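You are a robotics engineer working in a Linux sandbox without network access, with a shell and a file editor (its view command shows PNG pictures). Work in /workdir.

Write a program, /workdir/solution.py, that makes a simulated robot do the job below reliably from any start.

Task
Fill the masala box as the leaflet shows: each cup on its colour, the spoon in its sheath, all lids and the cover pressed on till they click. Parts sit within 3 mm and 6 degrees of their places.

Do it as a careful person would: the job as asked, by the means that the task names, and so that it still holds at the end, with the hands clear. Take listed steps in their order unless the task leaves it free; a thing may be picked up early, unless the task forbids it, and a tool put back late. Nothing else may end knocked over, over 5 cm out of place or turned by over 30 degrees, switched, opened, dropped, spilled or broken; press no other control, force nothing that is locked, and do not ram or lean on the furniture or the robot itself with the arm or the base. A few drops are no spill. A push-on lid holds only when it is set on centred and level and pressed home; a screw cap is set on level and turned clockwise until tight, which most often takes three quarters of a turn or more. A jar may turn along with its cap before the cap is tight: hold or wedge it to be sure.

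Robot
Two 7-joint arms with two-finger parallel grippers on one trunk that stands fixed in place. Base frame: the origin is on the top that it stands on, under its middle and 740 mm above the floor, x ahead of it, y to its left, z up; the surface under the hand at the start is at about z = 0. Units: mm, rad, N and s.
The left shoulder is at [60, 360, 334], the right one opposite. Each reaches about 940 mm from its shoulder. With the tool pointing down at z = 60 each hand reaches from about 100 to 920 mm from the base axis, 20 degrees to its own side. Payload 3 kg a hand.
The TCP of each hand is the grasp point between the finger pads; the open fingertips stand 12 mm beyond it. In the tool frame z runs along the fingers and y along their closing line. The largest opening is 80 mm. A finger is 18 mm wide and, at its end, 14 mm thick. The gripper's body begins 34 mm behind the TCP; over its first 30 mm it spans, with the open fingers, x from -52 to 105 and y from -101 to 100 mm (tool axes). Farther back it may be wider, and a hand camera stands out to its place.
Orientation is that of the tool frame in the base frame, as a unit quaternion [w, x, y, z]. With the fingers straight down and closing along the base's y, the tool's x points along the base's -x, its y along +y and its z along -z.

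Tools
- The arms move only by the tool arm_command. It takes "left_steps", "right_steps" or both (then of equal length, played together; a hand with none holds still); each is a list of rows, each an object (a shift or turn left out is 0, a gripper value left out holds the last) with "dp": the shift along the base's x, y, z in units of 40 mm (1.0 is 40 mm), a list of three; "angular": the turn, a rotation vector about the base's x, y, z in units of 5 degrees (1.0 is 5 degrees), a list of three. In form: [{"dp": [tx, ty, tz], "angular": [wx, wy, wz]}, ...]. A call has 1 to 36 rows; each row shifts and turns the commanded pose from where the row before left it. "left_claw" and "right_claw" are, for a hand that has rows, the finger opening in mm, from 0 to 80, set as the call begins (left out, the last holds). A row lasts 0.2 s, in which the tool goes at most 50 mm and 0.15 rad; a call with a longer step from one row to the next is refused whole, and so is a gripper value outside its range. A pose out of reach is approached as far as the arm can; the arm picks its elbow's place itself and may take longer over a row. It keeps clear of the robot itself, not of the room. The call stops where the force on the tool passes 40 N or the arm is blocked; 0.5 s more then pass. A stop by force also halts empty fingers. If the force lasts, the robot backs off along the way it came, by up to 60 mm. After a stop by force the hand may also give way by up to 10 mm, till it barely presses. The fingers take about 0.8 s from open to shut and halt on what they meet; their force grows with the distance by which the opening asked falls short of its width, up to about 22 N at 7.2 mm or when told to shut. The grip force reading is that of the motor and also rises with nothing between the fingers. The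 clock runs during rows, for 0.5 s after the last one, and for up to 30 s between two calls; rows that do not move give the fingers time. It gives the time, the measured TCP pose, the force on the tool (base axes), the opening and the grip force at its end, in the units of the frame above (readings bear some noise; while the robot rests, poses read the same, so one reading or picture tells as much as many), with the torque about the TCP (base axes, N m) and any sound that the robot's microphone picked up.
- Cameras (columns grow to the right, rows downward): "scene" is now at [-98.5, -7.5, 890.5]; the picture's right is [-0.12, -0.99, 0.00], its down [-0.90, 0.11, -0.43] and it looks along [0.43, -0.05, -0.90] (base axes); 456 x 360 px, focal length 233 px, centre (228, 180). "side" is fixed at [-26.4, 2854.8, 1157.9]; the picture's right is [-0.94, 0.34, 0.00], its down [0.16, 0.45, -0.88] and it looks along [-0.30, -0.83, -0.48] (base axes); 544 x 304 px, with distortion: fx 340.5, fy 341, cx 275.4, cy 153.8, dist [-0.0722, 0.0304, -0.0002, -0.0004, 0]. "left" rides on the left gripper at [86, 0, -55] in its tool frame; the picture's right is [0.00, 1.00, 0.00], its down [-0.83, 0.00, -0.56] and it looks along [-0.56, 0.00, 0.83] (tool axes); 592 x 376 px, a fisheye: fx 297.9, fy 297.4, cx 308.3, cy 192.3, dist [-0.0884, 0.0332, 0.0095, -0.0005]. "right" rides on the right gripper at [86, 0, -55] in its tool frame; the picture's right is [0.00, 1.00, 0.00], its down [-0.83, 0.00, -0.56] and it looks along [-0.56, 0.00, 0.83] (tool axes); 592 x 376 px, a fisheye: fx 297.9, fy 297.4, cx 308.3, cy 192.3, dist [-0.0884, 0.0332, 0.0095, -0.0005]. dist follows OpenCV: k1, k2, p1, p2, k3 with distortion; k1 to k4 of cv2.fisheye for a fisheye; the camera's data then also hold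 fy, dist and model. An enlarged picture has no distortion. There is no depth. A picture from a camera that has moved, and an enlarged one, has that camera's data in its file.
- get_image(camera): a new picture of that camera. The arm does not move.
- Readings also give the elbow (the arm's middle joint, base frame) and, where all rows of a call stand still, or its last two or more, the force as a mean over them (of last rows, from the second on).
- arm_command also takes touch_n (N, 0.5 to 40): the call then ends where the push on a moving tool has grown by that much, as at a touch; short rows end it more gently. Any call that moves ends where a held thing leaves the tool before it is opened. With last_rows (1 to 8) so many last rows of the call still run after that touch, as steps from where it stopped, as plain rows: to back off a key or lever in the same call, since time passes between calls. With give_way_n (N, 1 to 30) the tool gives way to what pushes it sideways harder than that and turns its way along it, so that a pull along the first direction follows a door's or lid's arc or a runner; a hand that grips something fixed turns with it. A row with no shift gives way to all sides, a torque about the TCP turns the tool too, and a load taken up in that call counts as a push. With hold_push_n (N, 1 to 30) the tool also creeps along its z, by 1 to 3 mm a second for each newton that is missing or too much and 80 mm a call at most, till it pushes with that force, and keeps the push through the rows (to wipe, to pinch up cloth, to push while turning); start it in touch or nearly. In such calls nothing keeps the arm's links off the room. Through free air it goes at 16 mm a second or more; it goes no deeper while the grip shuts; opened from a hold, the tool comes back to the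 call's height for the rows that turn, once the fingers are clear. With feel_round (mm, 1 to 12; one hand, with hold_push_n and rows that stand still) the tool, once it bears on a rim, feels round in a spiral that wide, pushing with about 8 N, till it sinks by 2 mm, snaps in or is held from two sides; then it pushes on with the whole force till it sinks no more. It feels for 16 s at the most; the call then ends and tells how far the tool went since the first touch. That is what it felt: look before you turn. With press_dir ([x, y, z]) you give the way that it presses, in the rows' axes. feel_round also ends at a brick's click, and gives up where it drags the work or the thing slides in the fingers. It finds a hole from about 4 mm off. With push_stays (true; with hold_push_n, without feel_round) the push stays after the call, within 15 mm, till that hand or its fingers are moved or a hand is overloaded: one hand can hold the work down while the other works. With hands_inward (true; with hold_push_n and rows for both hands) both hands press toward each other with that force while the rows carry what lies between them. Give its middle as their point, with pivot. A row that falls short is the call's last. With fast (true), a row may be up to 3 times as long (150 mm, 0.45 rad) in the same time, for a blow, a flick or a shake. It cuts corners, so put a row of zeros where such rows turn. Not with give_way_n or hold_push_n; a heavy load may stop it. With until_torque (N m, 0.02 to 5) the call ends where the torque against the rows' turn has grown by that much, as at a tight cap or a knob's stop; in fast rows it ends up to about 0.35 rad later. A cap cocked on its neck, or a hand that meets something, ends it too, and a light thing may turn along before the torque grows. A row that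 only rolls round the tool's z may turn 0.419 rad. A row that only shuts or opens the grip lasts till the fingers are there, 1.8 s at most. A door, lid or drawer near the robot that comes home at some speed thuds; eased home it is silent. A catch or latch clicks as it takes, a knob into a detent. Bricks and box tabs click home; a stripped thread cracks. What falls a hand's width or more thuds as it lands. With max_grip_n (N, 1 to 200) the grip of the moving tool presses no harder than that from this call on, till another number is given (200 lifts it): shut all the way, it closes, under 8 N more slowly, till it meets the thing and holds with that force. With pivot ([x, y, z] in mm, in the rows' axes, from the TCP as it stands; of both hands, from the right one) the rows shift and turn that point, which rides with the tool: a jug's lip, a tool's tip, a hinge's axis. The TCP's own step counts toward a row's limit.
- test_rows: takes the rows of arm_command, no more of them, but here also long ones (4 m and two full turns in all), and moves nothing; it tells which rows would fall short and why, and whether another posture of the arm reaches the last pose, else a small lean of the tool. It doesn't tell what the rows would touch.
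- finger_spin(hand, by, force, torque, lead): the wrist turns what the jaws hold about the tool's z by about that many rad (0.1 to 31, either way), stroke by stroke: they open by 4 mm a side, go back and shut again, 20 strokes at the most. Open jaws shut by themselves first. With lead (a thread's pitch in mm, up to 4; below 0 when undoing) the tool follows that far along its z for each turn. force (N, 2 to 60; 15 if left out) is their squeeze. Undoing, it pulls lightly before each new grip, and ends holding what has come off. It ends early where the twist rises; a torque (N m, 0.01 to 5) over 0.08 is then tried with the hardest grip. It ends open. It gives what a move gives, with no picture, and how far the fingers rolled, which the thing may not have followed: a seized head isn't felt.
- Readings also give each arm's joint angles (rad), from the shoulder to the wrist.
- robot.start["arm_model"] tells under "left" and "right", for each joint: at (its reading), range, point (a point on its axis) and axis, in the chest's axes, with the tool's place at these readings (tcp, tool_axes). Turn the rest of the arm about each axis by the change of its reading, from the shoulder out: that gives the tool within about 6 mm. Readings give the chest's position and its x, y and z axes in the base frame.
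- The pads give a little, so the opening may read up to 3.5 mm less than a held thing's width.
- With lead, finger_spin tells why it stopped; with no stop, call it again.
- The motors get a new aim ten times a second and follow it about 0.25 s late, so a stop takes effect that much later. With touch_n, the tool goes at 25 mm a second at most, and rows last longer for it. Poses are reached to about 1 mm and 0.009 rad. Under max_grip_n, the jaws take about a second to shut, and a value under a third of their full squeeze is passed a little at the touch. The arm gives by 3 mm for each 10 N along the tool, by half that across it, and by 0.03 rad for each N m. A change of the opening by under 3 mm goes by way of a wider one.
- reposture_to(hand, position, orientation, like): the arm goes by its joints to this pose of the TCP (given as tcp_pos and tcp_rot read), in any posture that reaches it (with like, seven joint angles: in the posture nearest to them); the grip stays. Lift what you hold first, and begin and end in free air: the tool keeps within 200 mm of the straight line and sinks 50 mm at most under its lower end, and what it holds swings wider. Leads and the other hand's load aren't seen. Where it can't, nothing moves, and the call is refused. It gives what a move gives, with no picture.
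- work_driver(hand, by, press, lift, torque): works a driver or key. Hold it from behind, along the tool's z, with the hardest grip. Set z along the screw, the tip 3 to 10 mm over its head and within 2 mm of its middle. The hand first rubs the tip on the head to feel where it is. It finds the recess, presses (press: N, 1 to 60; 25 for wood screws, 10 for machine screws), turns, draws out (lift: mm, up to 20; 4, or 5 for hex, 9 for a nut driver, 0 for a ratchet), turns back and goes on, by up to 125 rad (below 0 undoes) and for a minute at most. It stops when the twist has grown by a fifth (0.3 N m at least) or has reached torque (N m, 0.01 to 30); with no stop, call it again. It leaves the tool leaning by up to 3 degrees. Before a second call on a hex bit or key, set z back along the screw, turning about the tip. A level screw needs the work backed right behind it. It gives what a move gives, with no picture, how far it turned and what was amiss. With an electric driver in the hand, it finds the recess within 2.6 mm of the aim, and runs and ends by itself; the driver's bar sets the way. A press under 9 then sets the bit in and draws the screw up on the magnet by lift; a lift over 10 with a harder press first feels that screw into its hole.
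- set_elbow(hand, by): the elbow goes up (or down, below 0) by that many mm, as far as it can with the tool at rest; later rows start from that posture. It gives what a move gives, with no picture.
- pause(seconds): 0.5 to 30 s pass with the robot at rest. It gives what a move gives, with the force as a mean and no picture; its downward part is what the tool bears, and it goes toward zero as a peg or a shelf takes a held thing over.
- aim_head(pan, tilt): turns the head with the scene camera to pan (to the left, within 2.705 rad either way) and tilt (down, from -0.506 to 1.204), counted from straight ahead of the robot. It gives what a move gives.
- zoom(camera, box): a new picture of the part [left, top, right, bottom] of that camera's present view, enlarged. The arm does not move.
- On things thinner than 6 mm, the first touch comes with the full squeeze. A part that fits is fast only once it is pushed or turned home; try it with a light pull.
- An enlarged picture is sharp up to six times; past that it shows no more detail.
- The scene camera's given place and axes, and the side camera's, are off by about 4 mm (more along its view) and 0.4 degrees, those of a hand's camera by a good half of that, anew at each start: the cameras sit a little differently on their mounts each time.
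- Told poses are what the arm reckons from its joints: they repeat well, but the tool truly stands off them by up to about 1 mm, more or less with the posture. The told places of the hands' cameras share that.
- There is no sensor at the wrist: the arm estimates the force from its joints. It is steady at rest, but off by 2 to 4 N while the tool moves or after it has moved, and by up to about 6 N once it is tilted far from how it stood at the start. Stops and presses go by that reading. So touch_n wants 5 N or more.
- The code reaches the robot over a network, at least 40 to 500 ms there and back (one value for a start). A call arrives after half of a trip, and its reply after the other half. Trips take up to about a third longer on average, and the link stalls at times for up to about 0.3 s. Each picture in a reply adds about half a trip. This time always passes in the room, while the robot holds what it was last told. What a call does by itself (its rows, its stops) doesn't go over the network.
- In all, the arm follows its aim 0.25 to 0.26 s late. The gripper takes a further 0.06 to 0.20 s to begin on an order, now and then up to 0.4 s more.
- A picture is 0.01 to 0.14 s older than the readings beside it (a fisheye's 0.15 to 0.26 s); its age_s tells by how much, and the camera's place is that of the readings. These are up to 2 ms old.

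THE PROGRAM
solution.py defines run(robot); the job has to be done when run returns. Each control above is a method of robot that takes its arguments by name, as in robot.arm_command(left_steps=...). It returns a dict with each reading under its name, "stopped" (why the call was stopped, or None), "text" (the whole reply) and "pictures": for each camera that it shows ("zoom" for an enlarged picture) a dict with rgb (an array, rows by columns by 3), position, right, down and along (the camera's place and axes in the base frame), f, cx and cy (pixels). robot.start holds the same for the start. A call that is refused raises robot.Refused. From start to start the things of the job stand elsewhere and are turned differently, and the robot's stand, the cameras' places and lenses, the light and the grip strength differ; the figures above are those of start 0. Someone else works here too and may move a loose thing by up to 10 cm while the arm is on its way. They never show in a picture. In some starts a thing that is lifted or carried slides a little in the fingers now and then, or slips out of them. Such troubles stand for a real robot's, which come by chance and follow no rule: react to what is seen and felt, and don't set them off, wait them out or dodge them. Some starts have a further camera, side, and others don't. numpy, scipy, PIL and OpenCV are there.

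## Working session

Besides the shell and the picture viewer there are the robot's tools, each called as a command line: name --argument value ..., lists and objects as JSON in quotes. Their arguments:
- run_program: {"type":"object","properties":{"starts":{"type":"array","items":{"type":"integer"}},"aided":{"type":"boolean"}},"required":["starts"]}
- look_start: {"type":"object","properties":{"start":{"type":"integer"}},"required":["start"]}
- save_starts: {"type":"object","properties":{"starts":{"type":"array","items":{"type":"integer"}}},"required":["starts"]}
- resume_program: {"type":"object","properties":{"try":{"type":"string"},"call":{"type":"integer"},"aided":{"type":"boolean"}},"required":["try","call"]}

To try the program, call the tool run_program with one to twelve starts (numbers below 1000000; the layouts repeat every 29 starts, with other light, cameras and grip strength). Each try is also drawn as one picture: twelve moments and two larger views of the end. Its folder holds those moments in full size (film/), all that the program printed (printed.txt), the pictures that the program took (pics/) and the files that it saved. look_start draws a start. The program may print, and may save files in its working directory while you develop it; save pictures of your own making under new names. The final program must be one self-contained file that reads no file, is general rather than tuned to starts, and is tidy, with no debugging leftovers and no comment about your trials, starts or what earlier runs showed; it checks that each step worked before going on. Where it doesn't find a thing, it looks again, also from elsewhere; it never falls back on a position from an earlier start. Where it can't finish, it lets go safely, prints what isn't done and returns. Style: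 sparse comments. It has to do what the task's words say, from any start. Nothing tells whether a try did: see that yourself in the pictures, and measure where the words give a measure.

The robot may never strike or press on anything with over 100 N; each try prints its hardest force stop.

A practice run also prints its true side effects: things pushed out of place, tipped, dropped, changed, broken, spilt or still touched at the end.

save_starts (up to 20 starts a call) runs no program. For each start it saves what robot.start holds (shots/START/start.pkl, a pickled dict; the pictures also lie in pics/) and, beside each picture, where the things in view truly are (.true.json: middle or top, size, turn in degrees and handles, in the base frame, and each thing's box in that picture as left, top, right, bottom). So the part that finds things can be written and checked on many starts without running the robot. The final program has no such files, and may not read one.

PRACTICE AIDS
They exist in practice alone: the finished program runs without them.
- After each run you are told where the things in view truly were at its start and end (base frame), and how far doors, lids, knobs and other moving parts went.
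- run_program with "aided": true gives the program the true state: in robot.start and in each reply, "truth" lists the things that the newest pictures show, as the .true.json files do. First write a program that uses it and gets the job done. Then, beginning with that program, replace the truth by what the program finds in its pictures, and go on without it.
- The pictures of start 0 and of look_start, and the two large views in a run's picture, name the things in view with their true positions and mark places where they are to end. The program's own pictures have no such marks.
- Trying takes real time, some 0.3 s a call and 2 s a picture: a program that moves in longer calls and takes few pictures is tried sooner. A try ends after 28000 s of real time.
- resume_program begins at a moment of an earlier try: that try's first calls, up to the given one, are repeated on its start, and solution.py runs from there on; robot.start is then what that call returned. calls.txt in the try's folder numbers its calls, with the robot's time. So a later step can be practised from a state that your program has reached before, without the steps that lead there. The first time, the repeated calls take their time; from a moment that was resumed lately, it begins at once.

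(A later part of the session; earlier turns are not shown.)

```bash
cd /workdir; for r in 501 504 506; do echo == $r; sed -n '/DROP/,/survey ()/p' runs/032_start$r/log.txt | grep -E "lower|grip -> ([0-9]|1[0-9])\.|PRINT|measure_load|<holder|find_f" | head -22 | cut -c1-150 | sed 's/  */ /g'; done
```

```text
== 501
[ 97 124] PRINT spoon in its sheath: the spoon slipped out of the left hand
[108 129] find_fallen -> <spoon [284. 141. 16.] t90.0 y49.7 s0.51> err [ 0.8 0.1 -0. ] tilt 90 yaw 50.0
[118 151] lower -> 1.2 way [315. 180.2 26.4] lean 25 yaw -129 off [ 0.8 -0.3 1.2] F [-0.1 1. 2.5]
[119 153] grip -> 3.5 
[128 163] lower -> 1.5 way [316.7 176.8 26.4] lean 25 yaw -131 off [0.6 0.5 1.3] F [1.1 2.6 1.3]
[129 165] grip -> 5.0 
[138 175] lower -> 1.7 way [317.8 174.2 26.4] lean 25 yaw -134 off [0.6 1.2 1.3] F [-0.2 0.5 1.6]
[139 177] grip -> 4.8 
[141 181] PRINT picking up what fell: the spoon was missed
[154 191] find_fallen -> <spoon [277.9 141.3 16. ] t90.0 y36.5 s0.51> err [ 1.2 -0.5 0. ] tilt 90 yaw 36.0
[163 213] lower -> 1.4 way [315.9 173.8 25.6] lean 14 yaw -141 off [ 0.5 -0.5 1.4] F [0.3 0.7 3.9]
[164 216] grip -> 3.5 
[173 226] lower -> 1.2 way [318.4 170.9 25.6] lean 14 yaw -141 off [0.1 0. 1.2] F [0. 1.3 3.4]
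[174 228] grip -> 4.5 
[183 238] lower -> 1.5 way [318.6 169.1 25.6] lean 14 yaw -142 off [ 0.6 -0. 1.4] F [-0.6 2.4 2.5]
[184 240] grip -> 3.5 
[186 243] PRINT picking up what fell: the spoon was missed
[199 253] find_fallen -> <spoon [278.9 133.5 16. ] t90.0 y35.7 s0.52> err [-0.5 -0.6 0. ] tilt 90 yaw 34.0
[208 273] lower -> 1.7 way [318.8 166.2 25.6] lean 14 yaw -143 off [-0.2 0.8 1.7] F [0.1 0.5 0.7]
[209 275] grip -> 6.2 
[218 284] lower -> 1.8 way [319.9 161.2 25.6] lean 14 yaw -149 off [ 1. -0. 1.6] F [-0.7 2. 1. ]
[219 286] grip -> 5.8 
== 504
[101 144] PRINT spoon in its sheath: the spoon slipped out of the right hand
[112 148] find_fallen -> <spoon [527.9 112. 4. ] t90.0 y175.4 s0.37> err [ 26. -58.6 -12. ] tilt 90 yaw -8.0
[116 160] PRINT picking up what fell: the spoon is not as it seemed
[127 166] find_fallen -> <spoon [445. 173.3 16. ] t90.0 y-6.2 s0.45> err [ 0.9 -2.8 -0. ] tilt 90 yaw -8.0
[127 166] PRINT picking up what fell: the spoon is out of reach
[137 178] find_fallen -> <spoon [528.8 111.6 4. ] t90.0 y176.7 s0.37> err [ 26.9 -59.7 -12. ] tilt 90 yaw -8.0
[141 191] PRINT picking up what fell: the spoon is not as it seemed
[154 202] find_fallen -> <spoon [444.2 177.6 16. ] t90.0 y-7.6 s0.44> err [-0. 0.8 0. ] tilt 90 yaw -8.0
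[154 202] PRINT picking up what fell: the spoon is out of reach
[164 213] find_fallen -> <spoon [555.8 18.8 4. ] t90.0 y86.2 s0.39> err [ 84.7 -125.2 -12. ] tilt 90 yaw -8.0
[164 213] PRINT picking up what fell: the spoon is out of reach
[174 223] find_fallen -> <spoon [443.7 177.2 16. ] t90.0 y-7.1 s0.46> err [-0.5 0.7 -0. ] tilt 90 yaw -8.0
[174 223] PRINT picking up what fell: the spoon is out of reach
== 506
[109 133] PRINT spoon in its sheath: the spoon slipped out of the left hand
[116 140] find_fallen -> <spoon [341.2 451.4 4. ] t90.0 y145.7 s0.59> err [-0.7 -0.2 1. ] tilt 92 yaw 146.0
[124 154] lower -> 0.7 way [301.3 479.2 14.4] lean 25 yaw -34 off [-1. -0.7 0.6] F [0.4 0.8 1.1]
[125 155] grip -> 15.6 
[133 167] measure_load -> None [-43.3 -0. 28.5] ax [52.7 -0.6] s0.59 err [ 3.1 -2.8 -1. ] tilt 8 yaw 179.0
[133 167] measure -> <holder [251.4 -5.7 12.1] t0.0 s0.82> 
[136 171] lower -> 15.6 way [260.8 -4.8 63.1] lean 67 yaw 1 off [ 0.7 -0.7 15.6] F [ 0.7 0.9 -1.3]
[137 173] PRINT picking up what fell: the spoon slipped out of the left hand
[149 178] find_fallen -> <spoon [247.4 -24.3 16. ] t90.0 y155.4 s0.41> err [ 0. -1.2 0. ] tilt 90 yaw 155.0
[149 178] PRINT picking up what fell: the spoon is out of reach
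[159 188] find_fallen -> <spoon [530.6 154.7 16. ] t90.0 y128.3 s0.39> err [291.6 188.5 -0. ] tilt 90 yaw 155.0
[159 188] PRINT picking up what fell: the spoon is out of reach
[169 198] find_fallen -> <spoon [247.3 -25.9 16. ] t90.0 y155.3 s0.40> err [-0.1 -2.8 0. ] tilt 90 yaw 155.0
[169 198] PRINT picking up what fell: the spoon is out of reach
[180 212] find_fallen -> <spoon [519.9 -34.3 16. ] t90.0 y175.6 s0.35> err [270. -21.1 -0. ] tilt 90 yaw 155.0
[180 212] PRINT picking up what fell: the spoon is out of reach
[190 221] find_fallen -> <spoon [509.1 203.3 16. ] t90.0 y-82.1 s0.36> err [292.1 185.6 -0. ] tilt 90 yaw 155.0
[190 221] PRINT picking up what fell: the spoon is out of reach
```

```bash
cd /workdir; cat > dev/rec.sh <<'E'
#!/bin/bash
cd /workdir; for r in runs/$1*; do echo "== $r"; awk '/DROP/{on=1} /survey \(\)|fill \(/{on=0} on||/PRINT|hardest|limit/' $r/log.txt | grep -E "DROP|lower|PRINT|measure_load|find_f|sits|snap|limit" | grep -v "slipped out\|wall " | sed -e 's/  */ /g' -e 's/way \[[^]]*\]//' -e 's/ off .*//' -e 's/picking up what fell//' -e 's/measure_load -> None \[[^]]*\]/load/' -e 's/find_fallen ->/FF/' -e 's/cup capped and seated//' | cut -c1-${W:-120} | head -${N:-40}; done
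E
chmod +x dev/rec.sh; dev/rec.sh 032_start510; dev/rec.sh 032_start503;  N=60 dev/rec.sh 032_start505
```

```text
== runs/032_start510
[106 152] DROP spoon gate [362.8 -35.4 90.3]
[114 163] sits -> True <spoon [363.4 -31.5 56.1] t0.3 y91.7 s0.56> box err [1.1 0.3 0.4] tilt 0 yaw 92.0
[176 272] DROP capped table [144.7 214.9 134.4]
[187 293] FF <capped [ 88. 213.5 -2.6] t0.2 s0.64> err [-0.1 0.5 -3.1] tilt 0 FREE
[336 541] DROP lid near [495.6 152.8 159.2]
[344 551] FF <lid [495.7 152.7 33. ] t49.9 s0.74> err [-0.5 1.1 -1.3] tilt 50
[353 570] lower -> -0.3  lean 21 yaw -169
[359 580] load ax [28.3 -0.2] s0.80 err [-0.2 1. -0.3] tilt 0
[362 586] lower -> 0.1  lean 30 yaw -60
[520 848] DROP capped gate [ 401.2 -171.3 98.1]
[546 872] FF <capped [ 403. -170.7 3.1] t3.8 s0.49> err [ 1.7 0.4 -1.4] tilt 0
[554 927] lower -> 0.0  lean 0 yaw -80
[561 938] load ax [-0.1 -0. ] s0.51
[564 944] lower -> 0.4  lean 0 yaw -50
[651 1092] PRINT coriander : the right arm cannot get there
[708 1188] DROP cover box [ 439.8 -258.3 149.3]
[716 1198] FF <cover [ 438.7 -258. 44.4] t16.9 s0.67> 
[724 1211] lower -> 0.4  lean 3 yaw 118
[730 1218] load ax [14.4 -0.2] s0.74
[733 1224] lower -> 0.0  lean 15 yaw 110
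[790 1327] PRINT The masala box is filled and closed.
== runs/032_start503
[156 210] DROP spoon gate [ 454.6 -244.6 71.9]
[164 221] sits -> True <spoon [ 457.7 -244. 38.3] t0.3 y0.3 s0.59> box err [ 0.1 0.6 -0.1] tilt 0 yaw 0.0
[179 245] DROP lid table [275.3 369.6 134.7]
[190 263] FF <lid [282.1 363.9 23. ] t178.3 s0.82> err [ 1.4 -0.2 -1. ] tilt 180
[198 281] lower -> -0.3  lean 20 yaw 136
[205 291] load ax [19.9 -0.5] s0.36 err [1.5 0.5 1.4] tilt 100
[208 297] lower -> 3.1  lean 60 yaw 29
[220 303] FF <lid [225.6 56.8 20.1] t73.7 s0.44> err [-7.9 40.2 -0.6] tilt 123
[228 337] PRINT : the lid is not as it seemed
[239 342] FF <lid [230.3 -43.8 34.9] t78.9 s0.42> err [ -3.4 -61.7 13.2] tilt 123
[243 369] PRINT : the lid is not as it seemed
[253 375] FF <lid [311.8 171.4 43. ] t59.6 s0.61> err [150.8 -3.3 37.1] tilt 0
[258 404] PRINT : the lid is not as it seemed
[273 425] FF <lid [563.8 -43. 46.2] t96.8 s0.56> err [182. -50.3 20.8] tilt 0
[273 425] PRINT : the lid is out of reach
[285 453] FF <lid [384.8 18.6 10.5] t0.3 s0.48> err [ 0.9 -0.4 -1.5] tilt 0
[285 453] PRINT : the lid is out of reach
[556 883] DROP capped table [415.2 24.5 147.3]
[565 893] FF <capped [372.4 13. 40. ] t85.1 s0.64> err [1.3 0.2 1.5] tilt 85
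[573 912] lower -> -0.8  lean 36 yaw -135
[579 922] load ax [44.7 -0.2] s0.59
[582 927] lower -> -1.2  lean 51 yaw 60
[792 1273] DROP lid near [461.6 227.3 114.7]
[802 1283] FF <lid [459. 240.1 -4.9] t2.7 s0.56> err [-0.5 0.3 -4.9] tilt 0 FREE
[957 1522] PRINT coriander : no lid is to be seen
[1078 1702] PRINT coriander : no lid is to be seen
[1079 1707] PRINT Not done: coriander ; cover pressed on
== runs/032_start505
[107 135] PRINT spoon in its sheath: the left arm cannot get there
[164 220] DROP lid near [206.9 77.1 110.5]
[174 235] FF <lid [203.7 75.4 24.5] t29.5 s0.75> err [-0. 0.1 -2. ] tilt 30
[182 249] lower -> 0.1  lean 44 yaw 36
[188 255] load ax [14.6 0.1] s0.75 err [ 0.8 0.6 -0.3] tilt 1
[191 261] lower -> -0.1  lean 15 yaw 60
[347 483] DROP capped table [ 191. -124.9 134.7]
[356 496] FF <capped [ 158.8 -111.2 29.2] t85.2 s0.61> err [-0.2 -0.2 2.7] tilt 85
[365 513] lower -> 0.6  lean 1 yaw 157
[372 523] load ax [57. -1.4] s0.50
[375 529] lower -> -1.9  lean 65 yaw -63
[381 535] FF <capped [337.8 109.3 9.1] t2.1 s0.61> err [-1.7 -1.3 -3.4] tilt 0 FREE
[472 682] DROP lid table [390.2 125.3 147. ]
[482 698] FF <lid [393.6 95.4 35.8] t149.9 s0.66> err [-0.5 -0.4 0.4] tilt 150
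[492 718] lower -> -0.4  lean 23 yaw -72
[499 729] load ax [44.7 -0.3] s0.40 err [-0.2 0.6 1.8] tilt 69
[502 734] lower -> 1.7  lean 60 yaw -41
[508 741] FF <lid [354. 94.7 6.8] t1.7 s0.66> err [-0.3 -0.4 -5.2] tilt 0 FREE
[711 1039] DROP capped near [ 388.5 -157.7 152.4]
[730 1049] FF None err [ 34.1 -26.1 82.6] tilt 85
[746 1087] FF <capped [562.6 -78.3 37.1] t96.6 s0.42> err [211.7 37.8 3. ] tilt 85
[746 1087] PRINT : the capped is out of reach
[763 1127] FF <capped [ 553.9 -270. 62.7] t144.0 s0.51> err [ 208.6 -140.9 15.8] tilt 85
[763 1127] PRINT : the capped is out of reach
[778 1175] FF <capped [ 555.1 -270.7 60.3] t143.5 s0.51> err [ 209.9 -141.8 13.4] tilt 85
[778 1175] PRINT : the capped is out of reach
[795 1220] FF <capped [ 555.7 -268.6 60.4] t143.2 s0.49> err [ 210.5 -139.8 13.6] tilt 85
[795 1220] PRINT : the capped is out of reach
[809 1267] FF <capped [ 359.9 -151.7 31.4] t83.8 s0.40> err [0.5 0.2 1.4] tilt 85
[809 1267] PRINT : the capped is out of reach
[919 1469] PRINT coriander : the coriander cup is not to be seen
[1029 1641] PRINT coriander : the coriander cup is not to be seen
[1030 1646] PRINT Not done: coriander ; cover pressed on
```

```bash
cd /workdir; ls; ls dev dev/src; wc -l dev/src/*.py; cat dev/build.sh
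```

```text
dev
pics
runs
shots
solution.py
start0
dev:
a.png
b.png
build.sh
calls_2007.txt
calls_2008.txt
collect.py
core.py
ctx.sh
data.py
debug.py
drop_data.py
drops.py
geo0.py
good_021.py
inject.py
kin0.py
kin1.py
lib0.py
mont.py
o1.txt
o2.txt
plain_026.py
probe.pkl
probe.py
probe2.py
probe3.py
rec.sh
rep.sh
rooms.pkl
seq.py
sheet.py
sheet0.png
sheet1.png
shots.py
show.py
src
src_v1
src_v2
src_v3
src_v4
src_v5
src_v6
sub.py
t1.py
t10.py
t11.py
t12.py
t13.py
t14.py
t15.py
t16.py
t17.py
t18.py
t19.py
t2.py
t20.py
t21.py
t22.py
t23.py
t24.py
t25.py
t26.py
t27.py
t28.py
t29.py
t3.py
t30.py
t31.py
t32.py
t33.py
t34.py
t35.py
t36.py
t37.py
t38.py
t39.py
t4.py
t40.py
t41.py
t42.py
t43.py
t44.py
t45.py
t46.py
t47.py
t48.py
t49.py
t5.py
t50.py
t51.py
t52.py
t53.py
t54.py
t55.py
t56.py
t57.py
t58.py
t59.py
t6.py
t60.py
t61.py
t62.py
t63.py
t64.py
t7.py
t8.py
t9.py

dev/src:
00_head.py
10_view.py
20_world.py
22_fit.py
24_find.py
25_fallen.py
26_mount.py
30_arm.py
40_rig.py
50_eyes.py
55_grips.py
60_job.py
   96 dev/src/00_head.py
   91 dev/src/10_view.py
  110 dev/src/20_world.py
  116 dev/src/22_fit.py
  250 dev/src/24_find.py
   57 dev/src/25_fallen.py
   18 dev/src/26_mount.py
   96 dev/src/30_arm.py
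  269 dev/src/40_rig.py
   77 dev/src/50_eyes.py
   90 dev/src/55_grips.py
  536 dev/src/60_job.py
 1806 total
#!/bin/bash
# build.sh [debug [extra.py]]
cd /workdir
python - "$@" <<'P'
import glob,sys
parts=[open(f).read().strip('\n') for f in sorted(glob.glob('dev/src/*.py'))]
s='\n\n\n'.join(parts)+'\n'
if len(sys.argv)>1: s+=open('dev/debug.py').read()
for f in sys.argv[2:]: s+='\n'+open(f).read()
open('solution.py','w').write(s); compile(s,'solution.py','exec'); print(len(s.split('\n')),'lines')
P
```

```bash
cd /workdir; cat dev/src/00_head.py dev/src/10_view.py dev/src/20_world.py
```

```text
"""Fills the masala box: spoon into its sheath, each cup capped and set on its colour, cover on.

Units are mm, rad and N, in the robot's base frame.
"""
from copy import copy
from dataclasses import dataclass, field, replace
from functools import partial
from itertools import islice

import cv2
import numpy as np
from scipy.optimize import linear_sum_assignment
from scipy.sparse.csgraph import dijkstra
from scipy.spatial.transform import Rotation

UP = np.array([0.0, 0.0, 1.0])
DOWN = np.diag([-1.0, 1.0, -1.0])
YAWS = np.radians(np.arange(-180, 180, 20))
RANDOM = np.random.default_rng(0)


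class Trouble(Exception):
    """A step did not work; it may be tried again after a new look."""


class NoWay(Trouble):
    """An arm cannot get to where it is wanted."""


class Lost(Trouble):
    """It is not known where a thing is."""


class Slipped(Lost):
    """A thing has fallen out of the fingers."""


class Missing(Lost):
    """A look over the whole table did not show a thing."""


# ---------------------------------------------------------------- geometry

def unit(v):
    return v / np.linalg.norm(v, axis=-1, keepdims=True)


def wrap(angle):
    return (angle + np.pi) % (2 * np.pi) - np.pi


def turn(vector):
    return Rotation.from_rotvec(vector).as_matrix()


def rot(axis, angle):
    """Rotation(s) about the x (0), y (1) or z (2) axis."""
    angle = np.asarray(angle, float)
    m = np.zeros(angle.shape + (3, 3))
    i, j = (axis + 1) % 3, (axis + 2) % 3
    m[..., axis, axis] = 1
    m[..., i, i] = m[..., j, j] = np.cos(angle)
    m[..., j, i] = np.sin(angle)
    m[..., i, j] = -np.sin(angle)
    return m


def between(a, b):
    return np.arccos(np.clip(np.sum(unit(a) * unit(b), -1), -1, 1))


def swing(a, b):
    """The smallest rotation that takes one direction to another."""
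    about = np.cross(a, b)
    return turn(about / (np.linalg.norm(about) + 1e-12) * between(a, b))


def tool_down(yaw, pitch=0.0):
    """Fingers down; a pitch above 0 raises the camera and turns its view downward."""
    return rot(2, yaw) @ rot(1, pitch) @ DOWN


def apart(a, b):
    return np.linalg.norm((np.asarray(a) - b)[..., :2], axis=-1)


def place(points, origin, axes):
    """Points of a body (k, 3) at one or many poses."""
    return origin[..., None, :] + points @ np.swapaxes(axes, -1, -2)


def ring(radius, height, count):
    a = np.arange(count) * 2 * np.pi / count
    return np.stack([radius * np.cos(a), radius * np.sin(a), np.full(count, float(height))], -1)


# ---------------------------------------------------------------- pictures

class Lens:
    """A camera at one place."""

    def __init__(self, picture, origin, axes):
        self.origin, self.axes = origin, axes
        self.size = np.array(picture["rgb"].shape[1::-1])
        self.focal = np.array([picture["f"], picture.get("fy", picture["f"])])
        self.centre = np.array([picture["cx"], picture["cy"]]) - 0.5
        self.fisheye = picture["dist"] if picture.get("model") == "fisheye" else None

    def project(self, points):
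        local = (points - self.origin) @ self.axes
        across, depth = local[..., :2], local[..., 2:]
        if self.fisheye is None:
            return self.centre + self.focal * across / np.maximum(depth, 1)
        radius = np.linalg.norm(across, axis=-1, keepdims=True) + 1e-9
        angle = np.arctan2(radius, depth)
        return self.centre + self.focal * across / radius * angle * np.polyval([*self.fisheye[::-1], 1], angle ** 2)

    def pixel(self, point):
        """The size of a pixel at this point."""
        return np.linalg.norm(point - self.origin) / self.focal[0]


class View(Lens):
    """A picture, its edges, and the part of it that is clear of the hand."""

    def __init__(self, picture, origin, axes):
        super().__init__(picture, origin, axes)
        self.rgb = picture["rgb"].astype(np.float32)
        self.clear = np.zeros(self.rgb.shape[:2], np.float32)
        self.clear[3:-3, 3:-3] = 1
        if self.fisheye is not None:
            rows, columns = np.indices(self.clear.shape)
            self.clear[np.hypot(columns - self.centre[0], rows - self.centre[1]) > 0.93 * self.focal[0]] = 0
        self.fields = {}

    def without(self, bodies):
        """The same view, less what these convex bodies hide."""
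        view = copy(self)
        view.clear = self.clear.copy()
        for points in bodies:
            ahead = points[between(points - self.origin, self.axes[:, 2]) < 1.3]
            if len(ahead) > 2:
                cv2.fillConvexPoly(view.clear, cv2.convexHull(self.project(ahead).round().astype(np.int32)), 0)
        return view

    @staticmethod
    def sample(image, uv):
        if not uv.size:
            return np.zeros(uv.shape[:-1] + image.shape[2:], np.float32)
        flat = uv.reshape(-1, 2).astype(np.float32)
        grid = np.pad(flat, ((0, -len(flat) % 256), (0, 0))).reshape(-1, 256, 2)
        values = cv2.remap(image, grid, None, cv2.INTER_LINEAR).reshape(-1, *image.shape[2:])
        return values[:len(flat)].reshape(uv.shape[:-1] + image.shape[2:])

    def colour(self, points):
        return self.sample(self.rgb, self.project(points))

    def shows(self, points):
        return self.sample(self.clear, self.project(points)) > 0.99

    def field(self, blur):
        if blur not in self.fields:
            if 0 not in self.fields:
                self.fields[0] = edge_field(self.rgb)
            self.fields[blur] = widened(self.fields[0], blur)
        return self.fields[blur]


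def edge_field(rgb):
    """Thin edges, each as its doubled direction; all that are plain to see count alike."""
    smooth = cv2.GaussianBlur(rgb, None, 0.8)
    gx, gy = (cv2.Sobel(smooth, cv2.CV_32F, *order) / 8 for order in ((1, 0), (0, 1)))
    doubled = np.sum((gx + 1j * gy) ** 2, -1)
    strength = np.abs(doubled)
    normal = np.exp(0.5j * np.angle(doubled))
    rows, columns = np.indices(strength.shape)
    weight = strength / (strength + (0.025 * (smooth.mean(-1) + 40)) ** 2)
    for side in (1, -1):
        beside = np.dstack([columns + side * normal.real, rows + side * normal.imag]).astype(np.float32)
        weight[strength < cv2.remap(strength, beside, None, cv2.INTER_LINEAR)] = 0
    return np.dstack([weight * (normal ** 2).real, weight * (normal ** 2).imag]).astype(np.float32)


def widened(edges, blur):
    return cv2.GaussianBlur(edges, None, blur) * np.float32(2.5 * blur)


# ---------------------------------------------------------------- the things

# Radius and height of the cylinder round each kind of thing.
SIZE = {"cup": (26.5, 37), "lid": (29.5, 24), "capped": (29.5, 54), "box": (100.5, 66),
        "cover": (105, 36), "spoon": (9, 58), "holder": (9, 20), "spot": (0, 0)}
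WORK_AREA = ((40, 800), (-940, 620))
FLOOR_STEP = 5.0
BOARD_TOP = 12.0
LID_ON_CUP = 30.0
COVER_ON_BOX = 57.0
# The leaflet's order and seats, in the box's axes: x points at the sheath.
SEATS = {spice: rot(2, np.radians(angle)) @ [radius, 0, 4] for spice, radius, angle in (
    ("salt", 0, 0), ("chilli", 64, 30), ("pepper", 64, -30), ("cardamom", 64, 90), ("turmeric", 64, -90),
    ("fenugreek", 64, -150), ("coriander", 64, 150))}
SHEATH = np.array([85.8, 0.0, 4.0])
# Colours as log(red / green), log(green / blue), log(brightness).
SPICE_TINTS = {"salt": (0.03, 0.03, 5.3), "chilli": (1.12, 0.28, 4.9), "pepper": (0.1, 0.05, 3.6),
               "cardamom": (-0.18, 0.68, 4.75), "turmeric": (0.31, 1.75, 5.2), "fenugreek": (0.5, 0.96, 4.9),
               "coriander": (0.31, 0.48, 4.8)}
LEAFLET_HEIGHT = 265.0
LEAFLET_NORMAL = unit(np.array([-LEAFLET_HEIGHT, 0.0, 147.0]))


@dataclass(eq=False)
class Thing:
    """A round thing, told by the middle of its foot and its axes."""
    kind: str
    pos: np.ndarray
    axes: np.ndarray = field(default_factory=lambda: np.eye(3))
    spice: str = None
    score: float = 0.0
    tint: np.ndarray = None
    fallen: bool = False

    @property
    def axis(self):
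        return self.axes[:, 2]

    def at(self, height):
        return self.pos + height * self.axis

    @property
    def tilt(self):
        return between(self.axis, UP)

    def carried(self, origin, axes):
        """A thing given in these axes, as the base sees it."""
        return replace(self, pos=origin + axes @ self.pos, axes=axes @ self.axes)

    def seen_from(self, origin, axes):
        return replace(self, pos=(self.pos - origin) @ axes, axes=axes.T @ self.axes)

    def hull(self):
        radius, height = SIZE[self.kind]
        shoulder = height - {"lid": 14, "capped": 14, "cover": 24}.get(self.kind, 0)
        foot = 4.5 if self.kind == "spoon" else radius + 0.5
        return place(np.vstack([ring(foot, 0, 16), ring(radius + 0.5, shoulder, 16), ring(8, height, 8)]), self.pos, self.axes)

    def gap(self, points, slim=False):
        """The distance to the thing; what is slim may reach into the box."""
        radius, height = SIZE[self.kind]
        d = points - self.pos
        h = d @ self.axis
        side = np.sqrt(np.maximum(np.sum(d * d, -1) - h * h, 0)) - radius
        if self.kind == "box" and slim:
            side = np.abs(side + 1) - 1
        gap = np.hypot(np.maximum(side, 0), np.maximum(h - height, 0))
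        return gap + np.minimum(np.maximum(side, h - height), 0)


@dataclass
class Room:
    """What the arms have to keep clear of."""
    things: list = field(default_factory=list)
    back_wall: float = 670.0
    right_wall: float = -670.0
    leaflet: tuple = (480.0, -500.0, 250.0)
    floor: np.ndarray = None

    def gap(self, points, skip=(), slim=False):
        x, y, z = np.moveaxis(points, -1, 0)
        front, right, left = self.leaflet
        leaflet = np.max([(points - [front, 0, 0]) @ LEAFLET_NORMAL, right - y, y - left, z - LEAFLET_HEIGHT], 0)
        gap = np.min([leaflet, self.back_wall - x, y - self.right_wall], 0)
        low = z < 200
        for thing in self.things:
            if thing not in skip:
                gap[low] = np.minimum(gap[low], thing.gap(points[low], slim))
        return gap

    def level(self, points):
        """The floor's height, smoothed across the edges of boards."""
        if self.floor is None:
            return BOARD_TOP
        cell = ((points[..., :2] - self.floor[0, 0, :2]) / FLOOR_STEP).astype(int)
        cell = np.clip(cell, 0, np.array(self.floor.shape[:2]) - 1)
        return self.floor[cell[..., 0], cell[..., 1], 2]

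    def above_floor(self, points):
        """The height over the table where no board is near, else over a board."""
        return points[..., 2] - np.minimum(3 * self.level(points), BOARD_TOP)

    def under(self, points):
        """The points of the table or boards under these."""
        return points * [1, 1, 0] + np.multiply.outer(self.level(points) > BOARD_TOP / 2, BOARD_TOP * UP)

    def all(self, kind):
        return [t for t in self.things if t.kind == kind]
```

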